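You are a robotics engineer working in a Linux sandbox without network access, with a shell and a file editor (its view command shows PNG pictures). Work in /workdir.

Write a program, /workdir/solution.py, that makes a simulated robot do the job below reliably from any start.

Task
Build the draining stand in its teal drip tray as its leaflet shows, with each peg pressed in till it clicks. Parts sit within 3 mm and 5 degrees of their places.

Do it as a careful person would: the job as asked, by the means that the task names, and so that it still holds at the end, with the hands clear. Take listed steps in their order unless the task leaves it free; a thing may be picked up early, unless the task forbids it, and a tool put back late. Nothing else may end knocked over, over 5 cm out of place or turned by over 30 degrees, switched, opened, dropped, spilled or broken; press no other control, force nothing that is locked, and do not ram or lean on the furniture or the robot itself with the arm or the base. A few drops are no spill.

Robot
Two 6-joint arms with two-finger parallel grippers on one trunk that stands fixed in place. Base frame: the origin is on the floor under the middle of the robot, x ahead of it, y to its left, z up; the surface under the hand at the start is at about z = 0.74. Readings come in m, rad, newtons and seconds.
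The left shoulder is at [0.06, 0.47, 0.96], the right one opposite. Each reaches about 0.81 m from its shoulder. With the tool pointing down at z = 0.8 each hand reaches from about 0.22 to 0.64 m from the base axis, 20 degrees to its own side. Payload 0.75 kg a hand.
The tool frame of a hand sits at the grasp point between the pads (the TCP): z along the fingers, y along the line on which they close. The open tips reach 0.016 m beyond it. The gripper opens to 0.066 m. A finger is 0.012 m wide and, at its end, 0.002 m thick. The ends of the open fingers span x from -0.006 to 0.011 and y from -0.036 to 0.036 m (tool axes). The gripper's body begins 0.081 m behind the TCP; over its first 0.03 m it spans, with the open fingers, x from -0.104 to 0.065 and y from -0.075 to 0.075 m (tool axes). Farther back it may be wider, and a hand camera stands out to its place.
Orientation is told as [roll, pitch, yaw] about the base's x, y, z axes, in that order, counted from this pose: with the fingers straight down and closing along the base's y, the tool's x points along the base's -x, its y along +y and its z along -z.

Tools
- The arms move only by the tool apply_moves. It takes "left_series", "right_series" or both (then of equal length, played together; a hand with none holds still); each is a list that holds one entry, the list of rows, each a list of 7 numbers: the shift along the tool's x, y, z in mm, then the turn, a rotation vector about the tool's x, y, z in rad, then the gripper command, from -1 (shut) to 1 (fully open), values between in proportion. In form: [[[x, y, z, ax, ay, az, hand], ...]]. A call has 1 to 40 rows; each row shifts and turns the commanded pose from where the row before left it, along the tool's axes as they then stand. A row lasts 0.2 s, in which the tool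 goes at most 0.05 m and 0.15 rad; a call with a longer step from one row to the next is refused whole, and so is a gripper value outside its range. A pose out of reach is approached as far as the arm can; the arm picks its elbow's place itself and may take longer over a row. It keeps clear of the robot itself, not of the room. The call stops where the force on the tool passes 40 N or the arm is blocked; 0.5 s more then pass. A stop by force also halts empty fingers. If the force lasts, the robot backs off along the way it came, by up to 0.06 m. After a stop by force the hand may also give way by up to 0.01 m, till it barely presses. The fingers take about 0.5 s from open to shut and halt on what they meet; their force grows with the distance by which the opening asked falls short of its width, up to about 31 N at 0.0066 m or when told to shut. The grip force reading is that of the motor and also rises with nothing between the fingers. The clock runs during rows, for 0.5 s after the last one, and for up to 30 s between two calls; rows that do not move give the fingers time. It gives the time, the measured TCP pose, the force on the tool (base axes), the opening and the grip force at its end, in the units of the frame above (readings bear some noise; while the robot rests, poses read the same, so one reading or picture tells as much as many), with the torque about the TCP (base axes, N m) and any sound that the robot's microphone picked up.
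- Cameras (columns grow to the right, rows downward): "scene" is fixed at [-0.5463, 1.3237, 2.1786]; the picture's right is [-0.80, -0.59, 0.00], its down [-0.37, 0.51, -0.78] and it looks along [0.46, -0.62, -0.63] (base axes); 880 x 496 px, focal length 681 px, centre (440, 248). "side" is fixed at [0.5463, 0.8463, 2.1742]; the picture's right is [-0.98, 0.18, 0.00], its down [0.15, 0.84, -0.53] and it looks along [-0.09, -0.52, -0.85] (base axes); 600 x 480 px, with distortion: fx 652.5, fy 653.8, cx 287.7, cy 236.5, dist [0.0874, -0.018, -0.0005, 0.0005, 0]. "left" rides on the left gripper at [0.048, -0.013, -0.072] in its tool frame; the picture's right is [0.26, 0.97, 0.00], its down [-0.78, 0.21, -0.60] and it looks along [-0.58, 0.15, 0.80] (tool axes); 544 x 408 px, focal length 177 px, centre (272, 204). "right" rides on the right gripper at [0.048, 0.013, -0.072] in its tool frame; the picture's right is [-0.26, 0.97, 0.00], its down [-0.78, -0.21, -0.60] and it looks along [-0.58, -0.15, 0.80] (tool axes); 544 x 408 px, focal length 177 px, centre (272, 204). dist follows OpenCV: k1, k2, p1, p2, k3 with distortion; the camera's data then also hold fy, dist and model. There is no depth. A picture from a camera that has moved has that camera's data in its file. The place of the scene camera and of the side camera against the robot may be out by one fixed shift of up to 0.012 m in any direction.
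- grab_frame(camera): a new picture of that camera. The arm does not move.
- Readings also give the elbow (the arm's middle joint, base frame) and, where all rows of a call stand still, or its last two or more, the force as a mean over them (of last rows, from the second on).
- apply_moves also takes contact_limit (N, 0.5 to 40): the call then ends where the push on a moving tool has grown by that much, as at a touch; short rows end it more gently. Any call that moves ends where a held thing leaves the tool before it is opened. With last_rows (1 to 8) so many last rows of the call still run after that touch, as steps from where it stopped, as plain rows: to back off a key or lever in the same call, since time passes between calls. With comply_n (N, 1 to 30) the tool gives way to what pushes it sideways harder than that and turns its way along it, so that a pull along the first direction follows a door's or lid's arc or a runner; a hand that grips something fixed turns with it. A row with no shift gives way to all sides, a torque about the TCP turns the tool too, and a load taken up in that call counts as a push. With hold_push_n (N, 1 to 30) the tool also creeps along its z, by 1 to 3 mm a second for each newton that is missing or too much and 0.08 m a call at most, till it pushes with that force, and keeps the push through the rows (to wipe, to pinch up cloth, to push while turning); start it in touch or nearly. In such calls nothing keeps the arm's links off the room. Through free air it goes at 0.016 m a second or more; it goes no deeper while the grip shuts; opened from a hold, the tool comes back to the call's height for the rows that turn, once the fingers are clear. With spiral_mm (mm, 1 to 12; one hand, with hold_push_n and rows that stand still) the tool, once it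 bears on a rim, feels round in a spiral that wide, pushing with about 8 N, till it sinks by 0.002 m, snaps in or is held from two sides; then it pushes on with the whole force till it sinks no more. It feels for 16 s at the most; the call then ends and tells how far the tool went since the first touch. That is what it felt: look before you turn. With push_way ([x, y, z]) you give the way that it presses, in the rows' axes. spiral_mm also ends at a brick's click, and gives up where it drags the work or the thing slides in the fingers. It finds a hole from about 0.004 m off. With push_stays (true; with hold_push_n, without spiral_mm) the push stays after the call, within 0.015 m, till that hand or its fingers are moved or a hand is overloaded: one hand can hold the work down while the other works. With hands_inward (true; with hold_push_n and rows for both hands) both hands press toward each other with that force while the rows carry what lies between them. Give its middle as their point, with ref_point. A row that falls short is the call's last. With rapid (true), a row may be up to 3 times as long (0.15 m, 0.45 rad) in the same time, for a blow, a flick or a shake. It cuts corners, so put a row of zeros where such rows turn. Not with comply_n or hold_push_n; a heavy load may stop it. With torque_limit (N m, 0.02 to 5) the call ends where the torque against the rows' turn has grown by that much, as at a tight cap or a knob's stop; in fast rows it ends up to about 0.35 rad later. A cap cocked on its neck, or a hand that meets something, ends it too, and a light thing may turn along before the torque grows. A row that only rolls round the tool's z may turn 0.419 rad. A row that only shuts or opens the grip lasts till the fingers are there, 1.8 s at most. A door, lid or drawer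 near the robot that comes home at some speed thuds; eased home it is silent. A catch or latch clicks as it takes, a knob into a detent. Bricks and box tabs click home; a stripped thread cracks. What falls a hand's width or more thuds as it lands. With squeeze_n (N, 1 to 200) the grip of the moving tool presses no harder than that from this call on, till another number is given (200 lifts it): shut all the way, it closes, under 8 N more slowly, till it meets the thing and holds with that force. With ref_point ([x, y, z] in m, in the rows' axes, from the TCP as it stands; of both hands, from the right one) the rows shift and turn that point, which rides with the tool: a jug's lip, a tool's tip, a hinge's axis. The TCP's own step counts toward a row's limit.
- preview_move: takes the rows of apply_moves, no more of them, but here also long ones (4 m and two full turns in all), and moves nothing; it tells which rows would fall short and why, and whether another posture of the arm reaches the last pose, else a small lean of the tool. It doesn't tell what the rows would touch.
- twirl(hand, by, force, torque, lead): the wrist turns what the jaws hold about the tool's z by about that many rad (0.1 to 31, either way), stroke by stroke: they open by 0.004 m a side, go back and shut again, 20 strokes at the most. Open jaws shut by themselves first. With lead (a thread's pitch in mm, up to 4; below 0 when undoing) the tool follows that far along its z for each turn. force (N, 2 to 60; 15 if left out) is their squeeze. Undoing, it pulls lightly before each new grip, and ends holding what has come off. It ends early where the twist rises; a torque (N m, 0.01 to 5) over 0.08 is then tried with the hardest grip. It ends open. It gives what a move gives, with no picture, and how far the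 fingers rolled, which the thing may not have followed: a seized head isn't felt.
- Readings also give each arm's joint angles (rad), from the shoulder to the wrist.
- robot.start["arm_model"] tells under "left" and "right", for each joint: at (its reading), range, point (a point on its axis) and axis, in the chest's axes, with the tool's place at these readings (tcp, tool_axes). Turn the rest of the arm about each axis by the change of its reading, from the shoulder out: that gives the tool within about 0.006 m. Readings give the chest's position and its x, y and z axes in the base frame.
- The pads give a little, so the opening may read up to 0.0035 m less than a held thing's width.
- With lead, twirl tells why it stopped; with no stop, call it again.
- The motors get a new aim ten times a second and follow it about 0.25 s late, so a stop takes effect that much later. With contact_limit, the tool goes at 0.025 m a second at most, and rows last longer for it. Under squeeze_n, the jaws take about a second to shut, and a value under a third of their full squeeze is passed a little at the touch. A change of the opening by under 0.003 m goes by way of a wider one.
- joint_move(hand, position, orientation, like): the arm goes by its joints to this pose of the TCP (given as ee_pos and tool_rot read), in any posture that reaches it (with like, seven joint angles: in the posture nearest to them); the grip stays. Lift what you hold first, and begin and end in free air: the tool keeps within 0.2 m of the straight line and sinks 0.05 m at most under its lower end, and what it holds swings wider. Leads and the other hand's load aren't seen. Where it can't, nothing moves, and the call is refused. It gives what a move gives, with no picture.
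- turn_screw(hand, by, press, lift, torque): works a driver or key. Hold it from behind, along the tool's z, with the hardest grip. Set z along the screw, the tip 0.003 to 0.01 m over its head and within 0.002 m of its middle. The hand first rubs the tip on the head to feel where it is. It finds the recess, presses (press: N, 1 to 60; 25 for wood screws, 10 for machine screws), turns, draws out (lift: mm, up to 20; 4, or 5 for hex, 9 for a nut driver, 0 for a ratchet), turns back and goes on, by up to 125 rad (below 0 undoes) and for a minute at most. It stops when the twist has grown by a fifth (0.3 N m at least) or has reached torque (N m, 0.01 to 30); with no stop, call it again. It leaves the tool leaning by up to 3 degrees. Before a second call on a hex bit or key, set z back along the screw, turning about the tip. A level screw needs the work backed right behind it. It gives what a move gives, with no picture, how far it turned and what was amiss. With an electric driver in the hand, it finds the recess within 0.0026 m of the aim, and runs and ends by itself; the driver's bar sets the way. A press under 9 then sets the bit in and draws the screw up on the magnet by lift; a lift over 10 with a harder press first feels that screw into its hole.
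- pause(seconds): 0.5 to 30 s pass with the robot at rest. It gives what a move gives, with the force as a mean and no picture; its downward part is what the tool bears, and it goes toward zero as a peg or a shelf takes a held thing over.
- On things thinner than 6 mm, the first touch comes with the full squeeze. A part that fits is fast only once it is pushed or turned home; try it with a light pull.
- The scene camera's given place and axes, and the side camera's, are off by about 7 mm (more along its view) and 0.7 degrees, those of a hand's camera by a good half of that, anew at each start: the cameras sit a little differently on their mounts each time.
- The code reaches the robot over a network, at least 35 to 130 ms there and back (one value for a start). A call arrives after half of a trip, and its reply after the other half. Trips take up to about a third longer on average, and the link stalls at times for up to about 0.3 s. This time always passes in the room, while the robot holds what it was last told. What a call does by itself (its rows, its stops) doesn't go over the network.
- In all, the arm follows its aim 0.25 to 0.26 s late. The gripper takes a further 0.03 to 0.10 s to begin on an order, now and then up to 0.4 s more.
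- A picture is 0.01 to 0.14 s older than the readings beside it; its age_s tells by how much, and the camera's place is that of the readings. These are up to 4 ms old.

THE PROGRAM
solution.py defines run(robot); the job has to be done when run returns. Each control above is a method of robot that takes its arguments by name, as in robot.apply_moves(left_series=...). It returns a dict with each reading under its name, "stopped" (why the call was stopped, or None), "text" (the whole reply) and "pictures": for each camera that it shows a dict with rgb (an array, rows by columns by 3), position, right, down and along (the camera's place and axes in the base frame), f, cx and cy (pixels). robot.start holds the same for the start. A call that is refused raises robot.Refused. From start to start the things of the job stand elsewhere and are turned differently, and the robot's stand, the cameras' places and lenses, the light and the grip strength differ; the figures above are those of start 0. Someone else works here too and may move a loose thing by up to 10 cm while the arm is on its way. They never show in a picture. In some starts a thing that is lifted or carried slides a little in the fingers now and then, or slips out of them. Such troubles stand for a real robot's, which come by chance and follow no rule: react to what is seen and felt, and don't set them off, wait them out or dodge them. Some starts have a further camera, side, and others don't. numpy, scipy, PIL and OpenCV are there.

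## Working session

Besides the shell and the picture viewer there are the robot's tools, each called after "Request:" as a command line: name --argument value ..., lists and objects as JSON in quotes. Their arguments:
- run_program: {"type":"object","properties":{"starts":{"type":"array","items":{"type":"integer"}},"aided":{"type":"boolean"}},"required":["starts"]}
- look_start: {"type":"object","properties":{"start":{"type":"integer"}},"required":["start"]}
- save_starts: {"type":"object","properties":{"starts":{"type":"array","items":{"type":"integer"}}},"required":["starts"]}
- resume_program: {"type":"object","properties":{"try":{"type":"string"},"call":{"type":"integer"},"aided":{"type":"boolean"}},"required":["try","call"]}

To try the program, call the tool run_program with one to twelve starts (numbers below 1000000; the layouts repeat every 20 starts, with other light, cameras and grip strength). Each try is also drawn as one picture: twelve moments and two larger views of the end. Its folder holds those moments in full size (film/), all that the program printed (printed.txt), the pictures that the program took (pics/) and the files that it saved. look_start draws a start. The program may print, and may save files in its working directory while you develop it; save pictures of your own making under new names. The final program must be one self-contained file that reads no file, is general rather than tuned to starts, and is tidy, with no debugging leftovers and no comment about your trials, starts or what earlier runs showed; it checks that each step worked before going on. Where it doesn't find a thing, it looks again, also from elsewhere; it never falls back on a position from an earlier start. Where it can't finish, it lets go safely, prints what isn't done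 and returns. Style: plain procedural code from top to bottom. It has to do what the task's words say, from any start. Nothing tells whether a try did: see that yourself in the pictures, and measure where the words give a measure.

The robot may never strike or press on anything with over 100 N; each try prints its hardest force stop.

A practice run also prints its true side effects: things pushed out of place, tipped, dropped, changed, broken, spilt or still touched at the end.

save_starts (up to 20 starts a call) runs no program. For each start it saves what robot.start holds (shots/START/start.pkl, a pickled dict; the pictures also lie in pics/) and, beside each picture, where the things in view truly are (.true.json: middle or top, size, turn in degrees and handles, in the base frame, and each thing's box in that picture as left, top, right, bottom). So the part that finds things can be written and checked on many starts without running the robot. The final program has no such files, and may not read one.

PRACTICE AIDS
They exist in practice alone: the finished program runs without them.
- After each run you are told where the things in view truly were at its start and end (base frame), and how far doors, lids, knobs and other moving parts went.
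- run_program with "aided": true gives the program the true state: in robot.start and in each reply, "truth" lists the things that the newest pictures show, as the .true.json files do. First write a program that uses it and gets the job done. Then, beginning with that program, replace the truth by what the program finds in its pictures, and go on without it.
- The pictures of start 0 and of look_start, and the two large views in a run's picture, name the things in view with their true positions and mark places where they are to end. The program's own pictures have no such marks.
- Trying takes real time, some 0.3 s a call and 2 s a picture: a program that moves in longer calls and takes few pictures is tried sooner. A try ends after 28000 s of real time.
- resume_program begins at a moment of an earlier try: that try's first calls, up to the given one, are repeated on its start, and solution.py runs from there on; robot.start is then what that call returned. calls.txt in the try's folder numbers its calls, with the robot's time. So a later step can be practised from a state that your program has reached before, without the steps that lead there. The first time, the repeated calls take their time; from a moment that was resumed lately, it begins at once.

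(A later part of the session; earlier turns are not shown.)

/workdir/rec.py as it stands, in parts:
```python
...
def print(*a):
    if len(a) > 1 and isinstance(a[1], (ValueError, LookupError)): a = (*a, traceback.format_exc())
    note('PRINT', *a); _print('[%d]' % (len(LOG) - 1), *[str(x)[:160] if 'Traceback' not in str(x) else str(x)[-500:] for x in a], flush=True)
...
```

Request:
run_program --starts '[173,184,185,186,187,188,189,190,191,192,193,194]'

```text
start 173: the program ran to its end; ended at 1604 s after 698 calls; force stops 0; side effects: none; picture: runs/049_start173/film.png
truly, at the start (base frame, m): drip tray middle [0.459, -0.043, 0.747], turned -101.0 degrees; cross bearer middle [0.519, 0.248, 0.762], turned 15.0 degrees; cross bearer middle [0.531, 0.199, 0.762], turned 15.0 degrees; plate rail middle [0.459, 0.421, 0.759], turned 4.0 degrees; plate rail middle [0.506, 0.296, 0.761], turned 15.0 degrees; cup rail middle [0.493, 0.345, 0.761], turned 15.0 degrees; short peg middle [0.404, -0.299, 0.793], turned -84.0 degrees; short peg middle [0.409, -0.345, 0.793], turned -84.0 degrees; short peg middle [0.452, -0.294, 0.793], turned -84.0 degrees; short peg middle [0.457, -0.339, 0.793], turned -84.0 degrees; short peg middle [0.5, -0.288, 0.793], turned -84.0 degrees; short peg middle [0.505, -0.334, 0.793], turned -84.0 degrees; short peg middle [0.548, -0.283, 0.793], turned -84.0 degrees; short peg middle [0.553, -0.329, 0.793], turned -84.0 degrees; long peg middle [0.595, -0.278, 0.818], turned -84.0 degrees; long peg middle [0.6, -0.324, 0.818], turned -84.0 degrees
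truly, at the end (base frame, m): drip tray middle [0.459, -0.042, 0.747], turned -101.0 degrees; cross bearer middle [0.439, -0.145, 0.759], turned 169.0 degrees; cross bearer middle [0.479, 0.061, 0.759], turned -11.0 degrees; plate rail middle [0.399, -0.03, 0.77], turned 79.0 degrees; plate rail middle [0.459, -0.042, 0.77], turned -101.0 degrees; cup rail middle [0.52, -0.054, 0.77], turned -101.0 degrees; short peg middle [0.472, 0.023, 0.814], turned 3.0 degrees; short peg middle [0.463, -0.02, 0.814], turned 10.0 degrees; short peg middle [0.455, -0.063, 0.815], turned -2.0 degrees; short peg middle [0.447, -0.107, 0.815], turned -1.0 degrees; short peg middle [0.387, -0.095, 0.815], turned -34.0 degrees; short peg middle [0.394, -0.052, 0.814], turned -6.0 degrees; short peg middle [0.402, -0.01, 0.815], turned -6.0 degrees; short peg middle [0.411, 0.036, 0.815], turned -61.0 degrees; long peg middle [0.53, -0.005, 0.839], turned -6.0 degrees; long peg middle [0.51, -0.103, 0.84], turned -91.0 degrees
Setback: the bearer is not where it was
The stand is built, and every peg has clicked.

start 184: the program ran to its end; ended at 1502 s after 679 calls; force stops 0; side effects: none; picture: runs/049_start184/film.png
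truly, at the start (base frame, m): drip tray middle [0.499, -0.094, 0.747], turned -86.0 degrees; cross bearer middle [0.46, 0.155, 0.762], turned 0.0 degrees; cross bearer middle [0.308, -0.07, 0.754], turned -76.0 degrees; plate rail middle [0.439, 0.4, 0.757], turned 46.0 degrees; plate rail middle [0.46, 0.205, 0.761], turned 0.0 degrees; cup rail middle [0.46, 0.255, 0.761], turned 0.0 degrees; short peg middle [0.358, -0.329, 0.793], turned -98.0 degrees; short peg middle [0.352, -0.375, 0.793], turned -98.0 degrees; short peg middle [0.406, -0.335, 0.793], turned -98.0 degrees; short peg middle [0.399, -0.381, 0.793], turned -98.0 degrees; short peg middle [0.453, -0.342, 0.793], turned -98.0 degrees; short peg middle [0.447, -0.387, 0.793], turned -98.0 degrees; short peg middle [0.501, -0.348, 0.793], turned -98.0 degrees; short peg middle [0.495, -0.394, 0.793], turned -98.0 degrees; long peg middle [0.548, -0.355, 0.818], turned -98.0 degrees; long peg middle [0.542, -0.4, 0.818], turned -98.0 degrees
truly, at the end (base frame, m): drip tray middle [0.5, -0.093, 0.747], turned -86.0 degrees; cross bearer middle [0.492, 0.011, 0.759], turned 5.0 degrees; cross bearer middle [0.508, -0.198, 0.759], turned -175.0 degrees; plate rail middle [0.438, -0.098, 0.77], turned 94.0 degrees; plate rail middle [0.5, -0.094, 0.77], turned -86.0 degrees; cup rail middle [0.562, -0.088, 0.77], turned -86.0 degrees; short peg middle [0.495, -0.028, 0.815], turned 2.0 degrees; short peg middle [0.498, -0.072, 0.815], turned 5.0 degrees; short peg middle [0.501, -0.116, 0.814], turned 0.0 degrees; short peg middle [0.505, -0.159, 0.815], turned 15.0 degrees; short peg middle [0.443, -0.164, 0.814], turned -30.0 degrees; short peg middle [0.439, -0.12, 0.815], turned -45.0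 degrees; short peg middle [0.436, -0.076, 0.814], turned -46.0 degrees; short peg middle [0.432, -0.032, 0.815], turned -64.0 degrees; long peg middle [0.558, -0.038, 0.839], turned -22.0 degrees; long peg middle [0.566, -0.138, 0.839], turned -22.0 degrees
The stand is built, and every peg has clicked.

start 185: the program ran to its end; ended at 1369 s after 622 calls; force stops 0; side effects: none; picture: runs/049_start185/film.png
truly, at the start (base frame, m): drip tray middle [0.437, -0.074, 0.747], turned -70.0 degrees; cross bearer middle [0.46, 0.205, 0.762], turned 0.0 degrees; cross bearer middle [0.46, 0.155, 0.762], turned 0.0 degrees; plate rail middle [0.429, 0.442, 0.753], turned 7.0 degrees; plate rail middle [0.46, 0.255, 0.761], turned 0.0 degrees; cup rail middle [0.561, 0.317, 0.761], turned -176.0 degrees; short peg middle [0.362, -0.336, 0.793], turned -93.0 degrees; short peg middle [0.36, -0.382, 0.793], turned -93.0 degrees; short peg middle [0.41, -0.338, 0.793], turned -93.0 degrees; short peg middle [0.408, -0.384, 0.793], turned -93.0 degrees; short peg middle [0.458, -0.34, 0.793], turned -93.0 degrees; short peg middle [0.456, -0.386, 0.793], turned -93.0 degrees; short peg middle [0.506, -0.342, 0.793], turned -93.0 degrees; short peg middle [0.504, -0.388, 0.793], turned -93.0 degrees; long peg middle [0.554, -0.345, 0.818], turned -93.0 degrees; long peg middle [0.552, -0.39, 0.818], turned -93.0 degrees
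truly, at the end (base frame, m): drip tray middle [0.439, -0.075, 0.747], turned -71.0 degrees; cross bearer middle [0.473, -0.175, 0.759], turned -161.0 degrees; cross bearer middle [0.403, 0.023, 0.759], turned 20.0 degrees; plate rail middle [0.438, -0.077, 0.77], turned 110.0 degrees; plate rail middle [0.38, -0.097, 0.77], turned 110.0 degrees; cup rail middle [0.496, -0.056, 0.77], turned 110.0 degrees; short peg middle [0.46, -0.139, 0.814], turned -13.0 degrees; short peg middle [0.445, -0.098, 0.815], turned -28.0 degrees; short peg middle [0.431, -0.056, 0.814], turned -28.0 degrees; short peg middle [0.415, -0.015, 0.815], turned -10.0 degrees; short peg middle [0.402, -0.16, 0.814], turned -49.0 degrees; short peg middle [0.387, -0.118, 0.815], turned -60.0 degrees; short peg middle [0.372, -0.077, 0.814], turned -28.0 degrees; short peg middle [0.357, -0.035, 0.815], turned -29.0 degrees; long peg middle [0.513, -0.103, 0.84], turned -37.0 degrees; long peg middle [0.48, -0.009, 0.84], turned -4.0 degrees
The stand is built, and every peg has clicked.

start 186: the program ran to its end; ended at 1462 s after 661 calls; force stops 0; side effects: none; picture: runs/049_start186/film.png
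truly, at the start (base frame, m): drip tray middle [0.461, -0.086, 0.747], turned -88.0 degrees; cross bearer middle [0.431, 0.191, 0.762], turned -1.0 degrees; cross bearer middle [0.29, 0.043, 0.758], turned 84.0 degrees; plate rail middle [0.433, 0.341, 0.761], turned -1.0 degrees; plate rail middle [0.5, 0.264, 0.761], turned -164.0 degrees; cup rail middle [0.455, 0.456, 0.753], turned 5.0 degrees; short peg middle [0.363, -0.329, 0.793], turned -90.0 degrees; short peg middle [0.363, -0.375, 0.793], turned -90.0 degrees; short peg middle [0.411, -0.329, 0.793], turned -90.0 degrees; short peg middle [0.411, -0.375, 0.793], turned -90.0 degrees; short peg middle [0.459, -0.33, 0.793], turned -90.0 degrees; short peg middle [0.459, -0.376, 0.793], turned -90.0 degrees; short peg middle [0.507, -0.33, 0.793], turned -90.0 degrees; short peg middle [0.507, -0.376, 0.793], turned -90.0 degrees; long peg middle [0.555, -0.33, 0.818], turned -90.0 degrees; long peg middle [0.555, -0.376, 0.818], turned -90.0 degrees
truly, at the end (base frame, m): drip tray middle [0.461, -0.087, 0.747], turned -88.0 degrees; cross bearer middle [0.457, 0.018, 0.759], turned -178.0 degrees; cross bearer middle [0.464, -0.192, 0.759], turned 2.0 degrees; plate rail middle [0.398, -0.089, 0.77], turned 92.0 degrees; plate rail middle [0.46, -0.087, 0.77], turned 92.0 degrees; cup rail middle [0.522, -0.085, 0.77], turned 92.0 degrees; short peg middle [0.462, -0.153, 0.815], turned -31.0 degrees; short peg middle [0.461, -0.109, 0.814], turned -28.0 degrees; short peg middle [0.46, -0.066, 0.815], turned -47.0 degrees; short peg middle [0.458, -0.021, 0.815], turned -12.0 degrees; short peg middle [0.4, -0.155, 0.815], turned -70.0 degrees; short peg middle [0.398, -0.111, 0.815], turned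 -46.0 degrees; short peg middle [0.397, -0.067, 0.815], turned -45.0 degrees; short peg middle [0.395, -0.023, 0.815], turned -48.0 degrees; long peg middle [0.524, -0.135, 0.84], turned -50.0 degrees; long peg middle [0.52, -0.035, 0.84], turned -21.0 degrees
The stand is built, and every peg has clicked.

start 187: the program ran to its end; ended at 1546 s after 697 calls; force stops 0; side effects: none; picture: runs/049_start187/film.png
truly, at the start (base frame, m): drip tray middle [0.46, -0.077, 0.747], turned 75.0 degrees; cross bearer middle [0.443, 0.211, 0.762], turned -6.0 degrees; cross bearer middle [0.392, 0.159, 0.762], turned 7.0 degrees; plate rail middle [0.409, 0.462, 0.753], turned 8.0 degrees; plate rail middle [0.449, 0.26, 0.761], turned -6.0 degrees; cup rail middle [0.454, 0.31, 0.761], turned -6.0 degrees; short peg middle [0.363, -0.319, 0.793], turned -96.0 degrees; short peg middle [0.358, -0.365, 0.793], turned -96.0 degrees; short peg middle [0.411, -0.324, 0.793], turned -96.0 degrees; short peg middle [0.406, -0.37, 0.793], turned -96.0 degrees; short peg middle [0.459, -0.329, 0.793], turned -96.0 degrees; short peg middle [0.454, -0.375, 0.793], turned -96.0 degrees; short peg middle [0.506, -0.334, 0.793], turned -96.0 degrees; short peg middle [0.501, -0.38, 0.793], turned -96.0 degrees; long peg middle [0.554, -0.339, 0.818], turned -96.0 degrees; long peg middle [0.549, -0.385, 0.818], turned -96.0 degrees
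truly, at the end (base frame, m): drip tray middle [0.461, -0.076, 0.747], turned 75.0 degrees; cross bearer middle [0.433, -0.177, 0.759], turned 165.0 degrees; cross bearer middle [0.488, 0.026, 0.759], turned -15.0 degrees; plate rail middle [0.4, -0.06, 0.77], turned 75.0 degrees; plate rail middle [0.46, -0.076, 0.77], turned -105.0 degrees; cup rail middle [0.521, -0.092, 0.77], turned 75.0 degrees; short peg middle [0.477, -0.012, 0.814], turned 16.0 degrees; short peg middle [0.466, -0.055, 0.814], turned -1.0 degrees; short peg middle [0.454, -0.097, 0.814], turned -4.0 degrees; short peg middle [0.443, -0.14, 0.815], turned -6.0 degrees; short peg middle [0.384, -0.124, 0.815], turned -35.0 degrees; short peg middle [0.394, -0.081, 0.814], turned -84.0 degrees; short peg middle [0.405, -0.039, 0.815], turned -125.0 degrees; short peg middle [0.417, 0.003, 0.815], turned -125.0 degrees; long peg middle [0.508, -0.14, 0.84], turned -41.0 degrees; long peg middle [0.534, -0.043, 0.839], turned -120.0 degrees
The stand is built, and every peg has clicked.

start 188: the program ran to its end; ended at 1914 s after 815 calls; force stops 0; side effects: none; picture: runs/049_start188/film.png
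truly, at the start (base frame, m): drip tray middle [0.438, -0.063, 0.747], turned -174.0 degrees; cross bearer middle [0.533, 0.196, 0.762], turned -175.0 degrees; cross bearer middle [0.481, 0.126, 0.762], turned -1.0 degrees; plate rail middle [0.486, 0.326, 0.761], turned -1.0 degrees; plate rail middle [0.471, 0.469, 0.753], turned -151.0 degrees; cup rail middle [0.493, 0.266, 0.761], turned -176.0 degrees; short peg middle [0.358, -0.353, 0.793], turned -83.0 degrees; short peg middle [0.364, -0.399, 0.793], turned -83.0 degrees; short peg middle [0.406, -0.347, 0.793], turned -83.0 degrees; short peg middle [0.412, -0.393, 0.793], turned -83.0 degrees; short peg middle [0.454, -0.341, 0.793], turned -83.0 degrees; short peg middle [0.459, -0.387, 0.793], turned -83.0 degrees; short peg middle [0.501, -0.335, 0.793], turned -83.0 degrees; short peg middle [0.507, -0.381, 0.793], turned -83.0 degrees; long peg middle [0.549, -0.329, 0.818], turned -83.0 degrees; long peg middle [0.555, -0.375, 0.818], turned -83.0 degrees
truly, at the end (base frame, m): drip tray middle [0.438, -0.064, 0.747], turned -174.0 degrees; cross bearer middle [0.542, -0.054, 0.759], turned 96.0 degrees; cross bearer middle [0.333, -0.076, 0.759], turned -84.0 degrees; plate rail middle [0.437, -0.065, 0.77], turned -174.0 degrees; plate rail middle [0.444, -0.126, 0.77], turned -174.0 degrees; cup rail middle [0.431, -0.003, 0.77], turned -174.0 degrees; short peg middle [0.503, -0.058, 0.815], turned 55.0 degrees; short peg middle [0.459, -0.063, 0.815], turned 46.0 degrees; short peg middle [0.415, -0.068, 0.815], turned 31.0 degrees; short peg middle [0.372, -0.073, 0.815], turned 30.0 degrees; short peg middle [0.509, -0.12, 0.815], turned 31.0 degrees; short peg middle [0.465, -0.125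, 0.815], turned 30.0 degrees; short peg middle [0.421, -0.129, 0.815], turned 31.0 degrees; short peg middle [0.376, -0.133, 0.815], turned 154.0 degrees; long peg middle [0.481, 0.002, 0.84], turned 10.0 degrees; long peg middle [0.381, -0.008, 0.84], turned -72.0 degrees
Setback: the long peg is not where it was
Setback: the long peg is not found
The stand is built, and every peg has clicked.

start 189: the program ran to its end; ended at 1727 s after 748 calls; force stops 0; side effects: none; picture: runs/049_start189/film.png
truly, at the start (base frame, m): drip tray middle [0.464, -0.05, 0.747], turned 171.0 degrees; cross bearer middle [0.49, 0.186, 0.762], turned 167.0 degrees; cross bearer middle [0.441, 0.108, 0.75], turned 4.0 degrees; plate rail middle [0.542, 0.435, 0.753], turned 160.0 degrees; plate rail middle [0.534, 0.256, 0.761], turned -6.0 degrees; cup rail middle [0.46, 0.305, 0.761], turned 0.0 degrees; short peg middle [0.362, -0.356, 0.793], turned -86.0 degrees; short peg middle [0.365, -0.402, 0.793], turned -86.0 degrees; short peg middle [0.41, -0.353, 0.793], turned -86.0 degrees; short peg middle [0.413, -0.398, 0.793], turned -86.0 degrees; short peg middle [0.458, -0.349, 0.793], turned -86.0 degrees; short peg middle [0.461, -0.395, 0.793], turned -86.0 degrees; short peg middle [0.506, -0.346, 0.793], turned -86.0 degrees; short peg middle [0.509, -0.392, 0.793], turned -86.0 degrees; long peg middle [0.554, -0.343, 0.818], turned -86.0 degrees; long peg middle [0.556, -0.389, 0.818], turned -86.0 degrees
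truly, at the end (base frame, m): drip tray middle [0.464, -0.052, 0.747], turned 171.0 degrees; cross bearer middle [0.36, -0.037, 0.759], turned 81.0 degrees; cross bearer middle [0.567, -0.069, 0.759], turned -99.0 degrees; plate rail middle [0.454, -0.115, 0.77], turned -9.0 degrees; plate rail middle [0.463, -0.053, 0.77], turned 171.0 degrees; cup rail middle [0.473, 0.008, 0.77], turned 171.0 degrees; short peg middle [0.528, -0.063, 0.814], turned 41.0 degrees; short peg middle [0.485, -0.057, 0.814], turned 54.0 degrees; short peg middle [0.441, -0.05, 0.815], turned 12.0 degrees; short peg middle [0.398, -0.043, 0.815], turned 38.0 degrees; short peg middle [0.389, -0.105, 0.815], turned 65.0 degrees; short peg middle [0.432, -0.111, 0.815], turned 72.0 degrees; short peg middle [0.476, -0.118, 0.815], turned 64.0 degrees; short peg middle [0.519, -0.126, 0.815], turned 66.0 degrees; long peg middle [0.522, 0.001, 0.84], turned 15.0 degrees; long peg middle [0.423, 0.016, 0.84], turned -81.0 degrees
The stand is built, and every peg has clicked.

start 190: the program ran to its end; ended at 1516 s after 704 calls; force stops 0; side effects: none; picture: runs/049_start190/film.png
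truly, at the start (base frame, m): drip tray middle [0.465, -0.086, 0.747], turned -87.0 degrees; cross bearer middle [0.483, 0.186, 0.762], turned 7.0 degrees; cross bearer middle [0.449, 0.102, 0.75], turned 175.0 degrees; plate rail middle [0.522, 0.451, 0.753], turned 176.0 degrees; plate rail middle [0.452, 0.241, 0.761], turned -2.0 degrees; cup rail middle [0.453, 0.291, 0.761], turned -2.0 degrees; short peg middle [0.356, -0.34, 0.793], turned -85.0 degrees; short peg middle [0.36, -0.386, 0.793], turned -85.0 degrees; short peg middle [0.404, -0.335, 0.793], turned -85.0 degrees; short peg middle [0.408, -0.381, 0.793], turned -85.0 degrees; short peg middle [0.452, -0.331, 0.793], turned -85.0 degrees; short peg middle [0.456, -0.377, 0.793], turned -85.0 degrees; short peg middle [0.499, -0.326, 0.793], turned -85.0 degrees; short peg middle [0.504, -0.372, 0.793], turned -85.0 degrees; long peg middle [0.547, -0.322, 0.818], turned -85.0 degrees; long peg middle [0.552, -0.367, 0.818], turned -85.0 degrees
truly, at the end (base frame, m): drip tray middle [0.466, -0.086, 0.747], turned -87.0 degrees; cross bearer middle [0.46, 0.018, 0.759], turned 3.0 degrees; cross bearer middle [0.47, -0.192, 0.759], turned 3.0 degrees; plate rail middle [0.465, -0.087, 0.77], turned -87.0 degrees; plate rail middle [0.403, -0.089, 0.77], turned 93.0 degrees; cup rail middle [0.527, -0.084, 0.77], turned 93.0 degrees; short peg middle [0.462, -0.021, 0.814], turned 20.0 degrees; short peg middle [0.463, -0.065, 0.815], turned 37.0 degrees; short peg middle [0.465, -0.109, 0.815], turned 13.0 degrees; short peg middle [0.467, -0.153, 0.815], turned 14.0 degrees; short peg middle [0.405, -0.155, 0.815], turned -32.0 degrees; short peg middle [0.403, -0.111, 0.815], turned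 -49.0 degrees; short peg middle [0.401, -0.068, 0.816], turned -47.0 degrees; short peg middle [0.399, -0.023, 0.815], turned 175.0 degrees; long peg middle [0.53, -0.134, 0.839], turned -37.0 degrees; long peg middle [0.525, -0.034, 0.84], turned -99.0 degrees
The stand is built, and every peg has clicked.

start 191: the program ran to its end; ended at 1541 s after 702 calls; force stops 0; side effects: none; picture: runs/049_start191/film.png
truly, at the start (base frame, m): drip tray middle [0.334, 0.005, 0.747], turned -91.0 degrees; cross bearer middle [0.404, 0.257, 0.762], turned 0.0 degrees; cross bearer middle [0.404, 0.207, 0.762], turned 0.0 degrees; plate rail middle [0.451, 0.385, 0.761], turned -5.0 degrees; plate rail middle [0.565, 0.492, 0.753], turned 3.0 degrees; cup rail middle [0.567, 0.052, 0.753], turned 91.0 degrees; short peg middle [0.306, -0.295, 0.793], turned -70.0 degrees; short peg middle [0.322, -0.339, 0.793], turned -70.0 degrees; short peg middle [0.351, -0.279, 0.793], turned -70.0 degrees; short peg middle [0.367, -0.322, 0.793], turned -70.0 degrees; short peg middle [0.397, -0.262, 0.793], turned -70.0 degrees; short peg middle [0.412, -0.306, 0.793], turned -70.0 degrees; short peg middle [0.442, -0.246, 0.793], turned -70.0 degrees; short peg middle [0.457, -0.289, 0.793], turned -70.0 degrees; long peg middle [0.487, -0.23, 0.818], turned -70.0 degrees; long peg middle [0.503, -0.273, 0.818], turned -70.0 degrees
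truly, at the end (base frame, m): drip tray middle [0.335, 0.005, 0.747], turned -91.0 degrees; cross bearer middle [0.333, -0.1, 0.759], turned -1.0 degrees; cross bearer middle [0.336, 0.11, 0.759], turned -1.0 degrees; plate rail middle [0.272, 0.005, 0.77], turned -91.0 degrees; plate rail middle [0.334, 0.004, 0.77], turned -91.0 degrees; cup rail middle [0.397, 0.004, 0.77], turned 89.0 degrees; short peg middle [0.335, 0.07, 0.814], turned 35.0 degrees; short peg middle [0.334, 0.026, 0.815], turned 34.0 degrees; short peg middle [0.334, -0.018, 0.815], turned 15.0 degrees; short peg middle [0.333, -0.062, 0.815], turned 14.0 degrees; short peg middle [0.273, 0.071, 0.815], turned 9.0 degrees; short peg middle [0.272, 0.027, 0.815], turned 16.0 degrees; short peg middle [0.272, -0.017, 0.815], turned 15.0 degrees; short peg middle [0.271, -0.061, 0.814], turned 33.0 degrees; long peg middle [0.396, -0.046, 0.84], turned -22.0 degrees; long peg middle [0.397, 0.054, 0.84], turned 7.0 degrees
Setback: the left arm was stopped: stopped in row 12 (left hand): the held thing left the tool; the commanded pose is now the measured one
Setback: the cup rail has slipped out of the fingers
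The stand is built, and every peg has clicked.

start 192: the program ran to its end; ended at 1578 s after 691 calls; force stops 0; side effects: none; picture: runs/049_start192/film.png
truly, at the start (base frame, m): drip tray middle [0.535, -0.038, 0.747], turned -74.0 degrees; cross bearer middle [0.347, 0.156, 0.754], turned -83.0 degrees; cross bearer middle [0.537, 0.176, 0.762], turned 0.0 degrees; plate rail middle [0.536, 0.376, 0.761], turned 0.0 degrees; plate rail middle [0.537, 0.276, 0.761], turned 0.0 degrees; cup rail middle [0.525, 0.337, 0.761], turned 0.0 degrees; short peg middle [0.401, -0.288, 0.793], turned -85.0 degrees; short peg middle [0.405, -0.334, 0.793], turned -85.0 degrees; short peg middle [0.449, -0.284, 0.793], turned -85.0 degrees; short peg middle [0.453, -0.33, 0.793], turned -85.0 degrees; short peg middle [0.497, -0.28, 0.793], turned -85.0 degrees; short peg middle [0.5, -0.326, 0.793], turned -85.0 degrees; short peg middle [0.544, -0.276, 0.793], turned -85.0 degrees; short peg middle [0.548, -0.322, 0.793], turned -85.0 degrees; long peg middle [0.592, -0.272, 0.818], turned -85.0 degrees; long peg middle [0.596, -0.318, 0.818], turned -85.0 degrees
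truly, at the end (base frame, m): drip tray middle [0.536, -0.038, 0.747], turned -74.0 degrees; cross bearer middle [0.565, -0.139, 0.759], turned 16.0 degrees; cross bearer middle [0.506, 0.062, 0.759], turned 16.0 degrees; plate rail middle [0.536, -0.039, 0.77], turned -74.0 degrees; plate rail middle [0.476, -0.056, 0.77], turned -74.0 degrees; cup rail middle [0.596, -0.021, 0.77], turned 106.0 degrees; short peg middle [0.517, 0.025, 0.814], turned 14.0 degrees; short peg middle [0.53, -0.017, 0.814], turned 17.0 degrees; short peg middle [0.542, -0.06, 0.814], turned 12.0 degrees; short peg middle [0.554, -0.102, 0.814], turned 17.0 degrees; short peg middle [0.458, 0.008, 0.814], turned 12.0 degrees; short peg middle [0.47, -0.035, 0.814], turned 25.0 degrees; short peg middle [0.482, -0.077, 0.815], turned 7.0 degrees; short peg middle [0.495, -0.119, 0.815], turned -9.0 degrees; long peg middle [0.61, -0.069, 0.84], turned -37.0 degrees; long peg middle [0.582, 0.027, 0.84], turned -9.0 degrees
The stand is built, and every peg has clicked.

start 193: the program ran to its end; ended at 1537 s after 699 calls; force stops 0; side effects: none; picture: runs/049_start193/film.png
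truly, at the start (base frame, m): drip tray middle [0.459, -0.043, 0.747], turned -101.0 degrees; cross bearer middle [0.519, 0.248, 0.762], turned 15.0 degrees; cross bearer middle [0.531, 0.199, 0.762], turned 15.0 degrees; plate rail middle [0.459, 0.421, 0.759], turned 4.0 degrees; plate rail middle [0.506, 0.296, 0.761], turned 15.0 degrees; cup rail middle [0.493, 0.345, 0.761], turned 15.0 degrees; short peg middle [0.404, -0.299, 0.793], turned -84.0 degrees; short peg middle [0.409, -0.345, 0.793], turned -84.0 degrees; short peg middle [0.452, -0.294, 0.793], turned -84.0 degrees; short peg middle [0.457, -0.339, 0.793], turned -84.0 degrees; short peg middle [0.5, -0.288, 0.793], turned -84.0 degrees; short peg middle [0.505, -0.334, 0.793], turned -84.0 degrees; short peg middle [0.548, -0.283, 0.793], turned -84.0 degrees; short peg middle [0.553, -0.329, 0.793], turned -84.0 degrees; long peg middle [0.595, -0.278, 0.818], turned -84.0 degrees; long peg middle [0.6, -0.324, 0.818], turned -84.0 degrees
truly, at the end (base frame, m): drip tray middle [0.458, -0.043, 0.747], turned -101.0 degrees; cross bearer middle [0.477, 0.059, 0.759], turned -11.0 degrees; cross bearer middle [0.438, -0.147, 0.759], turned 169.0 degrees; plate rail middle [0.396, -0.033, 0.77], turned 79.0 degrees; plate rail middle [0.457, -0.044, 0.77], turned -101.0 degrees; cup rail middle [0.518, -0.056, 0.77], turned -101.0 degrees; short peg middle [0.469, 0.021, 0.815], turned 10.0 degrees; short peg middle [0.461, -0.023, 0.815], turned 14.0 degrees; short peg middle [0.453, -0.066, 0.814], turned -1.0 degrees; short peg middle [0.445, -0.109, 0.815], turned -1.0 degrees; short peg middle [0.384, -0.097, 0.814], turned -32.0 degrees; short peg middle [0.392, -0.054, 0.814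], turned -6.0 degrees; short peg middle [0.4, -0.011, 0.814], turned 9.0 degrees; short peg middle [0.408, 0.032, 0.814], turned -75.0 degrees; long peg middle [0.527, -0.007, 0.84], turned -42.0 degrees; long peg middle [0.509, -0.105, 0.84], turned -91.0 degrees
The stand is built, and every peg has clicked.

start 194: the program ran to its end; ended at 1588 s after 694 calls; force stops 0; side effects: none; picture: runs/049_start194/film.png
truly, at the start (base frame, m): drip tray middle [0.445, -0.094, 0.747], turned 6.0 degrees; cross bearer middle [0.462, 0.199, 0.762], turned 4.0 degrees; cross bearer middle [0.383, 0.1, 0.759], turned 21.0 degrees; plate rail middle [0.461, 0.426, 0.758], turned -40.0 degrees; plate rail middle [0.458, 0.249, 0.761], turned 4.0 degrees; cup rail middle [0.455, 0.299, 0.761], turned 4.0 degrees; short peg middle [0.358, -0.315, 0.793], turned -91.0 degrees; short peg middle [0.358, -0.361, 0.793], turned -91.0 degrees; short peg middle [0.406, -0.316, 0.793], turned -91.0 degrees; short peg middle [0.406, -0.362, 0.793], turned -91.0 degrees; short peg middle [0.454, -0.317, 0.793], turned -91.0 degrees; short peg middle [0.454, -0.363, 0.793], turned -91.0 degrees; short peg middle [0.502, -0.317, 0.793], turned -91.0 degrees; short peg middle [0.502, -0.363, 0.793], turned -91.0 degrees; long peg middle [0.55, -0.318, 0.818], turned -91.0 degrees; long peg middle [0.55, -0.364, 0.818], turned -91.0 degrees
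truly, at the end (base frame, m): drip tray middle [0.445, -0.093, 0.747], turned 6.0 degrees; cross bearer middle [0.34, -0.104, 0.759], turned -85.0 degrees; cross bearer middle [0.549, -0.084, 0.759], turned 95.0 degrees; plate rail middle [0.445, -0.094, 0.77], turned 6.0 degrees; plate rail middle [0.451, -0.156, 0.77], turned -174.0 degrees; cup rail middle [0.439, -0.032, 0.77], turned -174.0 degrees; short peg middle [0.379, -0.101, 0.814], turned 65.0 degrees; short peg middle [0.423, -0.097, 0.815], turned 98.0 degrees; short peg middle [0.466, -0.092, 0.815], turned 80.0 degrees; short peg middle [0.51, -0.088, 0.814], turned 68.0 degrees; short peg middle [0.516, -0.15, 0.815], turned 19.0 degrees; short peg middle [0.472, -0.154, 0.815], turned 18.0 degrees; short peg middle [0.428, -0.158, 0.815], turned -86.0 degrees; short peg middle [0.383, -0.162, 0.815], turned 153.0 degrees; long peg middle [0.489, -0.027, 0.84], turned -6.0 degrees; long peg middle [0.389, -0.037, 0.84], turned -37.0 degrees
The stand is built, and every peg has clicked.
```

```bash
cd /workdir; ls runs/049_start191 runs/049_start191/film | head -40; cmp solution.py solution_049.py && echo same
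cat > chk.py <<'EOF'
import numpy as np
# tray x,y,yaw ; bearers(2) ; plate rails(2) ; cup rail: x,y,yaw ; pegs x,y (mm)
D={
173:([459,-42,-101],[(439,-145,169),(479,61,-11),(399,-30,79),(459,-42,-101),(520,-54,-101)],[(472,23),(463,-20),(455,-63),(447,-107),(387,-95),(394,-52),(402,-10),(411,36),(530,-5),(510,-103)]),
184:([500,-93,-86],[(492,11,5),(508,-198,-175),(438,-98,94),(500,-94,-86),(562,-88,-86)],[(495,-28),(498,-72),(501,-116),(505,-159),(443,-164),(439,-120),(436,-76),(432,-32),(558,-38),(566,-138)]),
185:([439,-75,-71],[(473,-175,-161),(403,23,20),(438,-77,110),(380,-97,110),(496,-56,110)],[(460,-139),(445,-98),(431,-56),(415,-15),(402,-160),(387,-118),(372,-77),(357,-35),(513,-103),(480,-9)]),
186:([461,-87,-88],[(457,18,-178),(464,-192,2),(398,-89,92),(460,-87,92),(522,-85,92)],[(462,-153),(461,-109),(460,-66),(458,-21),(400,-155),(398,-111),(397,-67),(395,-23),(524,-135),(520,-35)]),
187:([461,-76,75],[(433,-177,165),(488,26,-15),(400,-60,75),(460,-76,-105),(521,-92,75)],[(477,-12),(466,-55),(454,-97),(443,-140),(384,-124),(394,-81),(405,-39),(417,3),(508,-140),(534,-43)]),
188:([438,-64,-174],[(542,-54,96),(333,-76,-84),(437,-65,-174),(444,-126,-174),(431,-3,-174)],[(503,-58),(459,-63),(415,-68),(372,-73),(509,-120),(465,-125),(421,-129),(376,-133),(481,2),(381,-8)]),
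189:([464,-52,171],[(360,-37,81),(567,-69,-99),(454,-115,-9),(463,-53,171),(473,8,171)],[(528,-63),(485,-57),(441,-50),(398,-43),(389,-105),(432,-111),(476,-118),(519,-126),(522,1),(423,16)]),
190:([466,-86,-87],[(460,18,3),(470,-192,3),(465,-87,-87),(403,-89,93),(527,-84,93)],[(462,-21),(463,-65),(465,-109),(467,-153),(405,-155),(403,-111),(401,-68),(399,-23),(530,-134),(525,-34)]),
191:([335,5,-91],[(333,-100,-1),(336,110,-1),(272,5,-91),(334,4,-91),(397,4,89)],[(335,70),(334,26),(334,-18),(333,-62),(273,71),(272,27),(272,-17),(271,-61),(396,-46),(397,54)]),
192:([536,-38,-74],[(565,-139,16),(506,62,16),(536,-39,-74),(476,-56,-74),(596,-21,106)],[(517,25),(530,-17),(542,-60),(554,-102),(458,8),(470,-35),(482,-77),(495,-119),(610,-69),(582,27)]),
193:([458,-43,-101],[(477,59,-11),(438,-147,169),(396,-33,79),(457,-44,-101),(518,-56,-101)],[(469,21),(461,-23),(453,-66),(445,-109),(384,-97),(392,-54),(400,-11),(408,32),(527,-7),(509,-105)]),
194:([445,-93,6],[(340,-104,-85),(549,-84,95),(445,-94,6),(451,-156,-174),(439,-32,-174)],[(379,-101),(423,-97),(466,-92),(510,-88),(516,-150),(472,-154),(428,-158),(383,-162),(489,-27),(389,-37)]),
}
for s,(t,b,p) in D.items():
    a=np.radians(t[2]);R=np.array([[np.cos(a),-np.sin(a)],[np.sin(a),np.cos(a)]])
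    B=(np.array(b)[:,:2]-t[:2])@R;P=(np.array(p)-t[:2])@R;sg=np.sign(B[4,1]);B*=sg;P*=sg
    SB=np.array([(-105,0),(105,0),(0,-62),(0,0),(0,62)]);SP=np.array([(x,y) for y in(-62,0) for x in(-66,-22,22,66)]+[(-50,62),(50,62)])
    db=np.linalg.norm(B[:,None]-SB,axis=2);dp=np.linalg.norm(P[:,None]-SP,axis=2)
    ya=[abs((x[2]-t[2]-(90 if i<2 else 0)+90)%180-90) for i,x in enumerate(b)]
    print(s,'bars %.1f mm %d deg, pegs %.1f mm'%(db.min(1).max(),max(ya),dp.min(1).max()),'all slots',len(set(db.argmin(1)))==5 and len(set(dp.argmin(1)))==10)
EOF
python3 chk.py
```

```text
runs/049_start191:
calls.txt
film
film.png
pics
printed.txt
solution.py

runs/049_start191/film:
00_0s.png
01_35s.png
02_101s.png
03_147s.png
04_231s.png
05_368s.png
06_521s.png
07_800s.png
08_937s.png
09_1097s.png
10_1357s.png
11_1541s.png
same
173 bars 0.9 mm 0 deg, pegs 1.5 mm all slots True
184 bars 1.0 mm 1 deg, pegs 1.6 mm all slots True
185 bars 2.2 mm 1 deg, pegs 3.5 mm all slots True
186 bars 1.1 mm 0 deg, pegs 1.8 mm all slots True
187 bars 1.1 mm 0 deg, pegs 1.8 mm all slots True
188 bars 1.4 mm 0 deg, pegs 2.9 mm all slots True
189 bars 1.8 mm 0 deg, pegs 2.5 mm all slots True
190 bars 1.9 mm 0 deg, pegs 2.7 mm all slots True
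191 bars 1.5 mm 0 deg, pegs 1.8 mm all slots True
192 bars 1.4 mm 0 deg, pegs 1.1 mm all slots True
193 bars 2.2 mm 0 deg, pegs 2.4 mm all slots True
194 bars 2.0 mm 1 deg, pegs 2.9 mm all slots True
```

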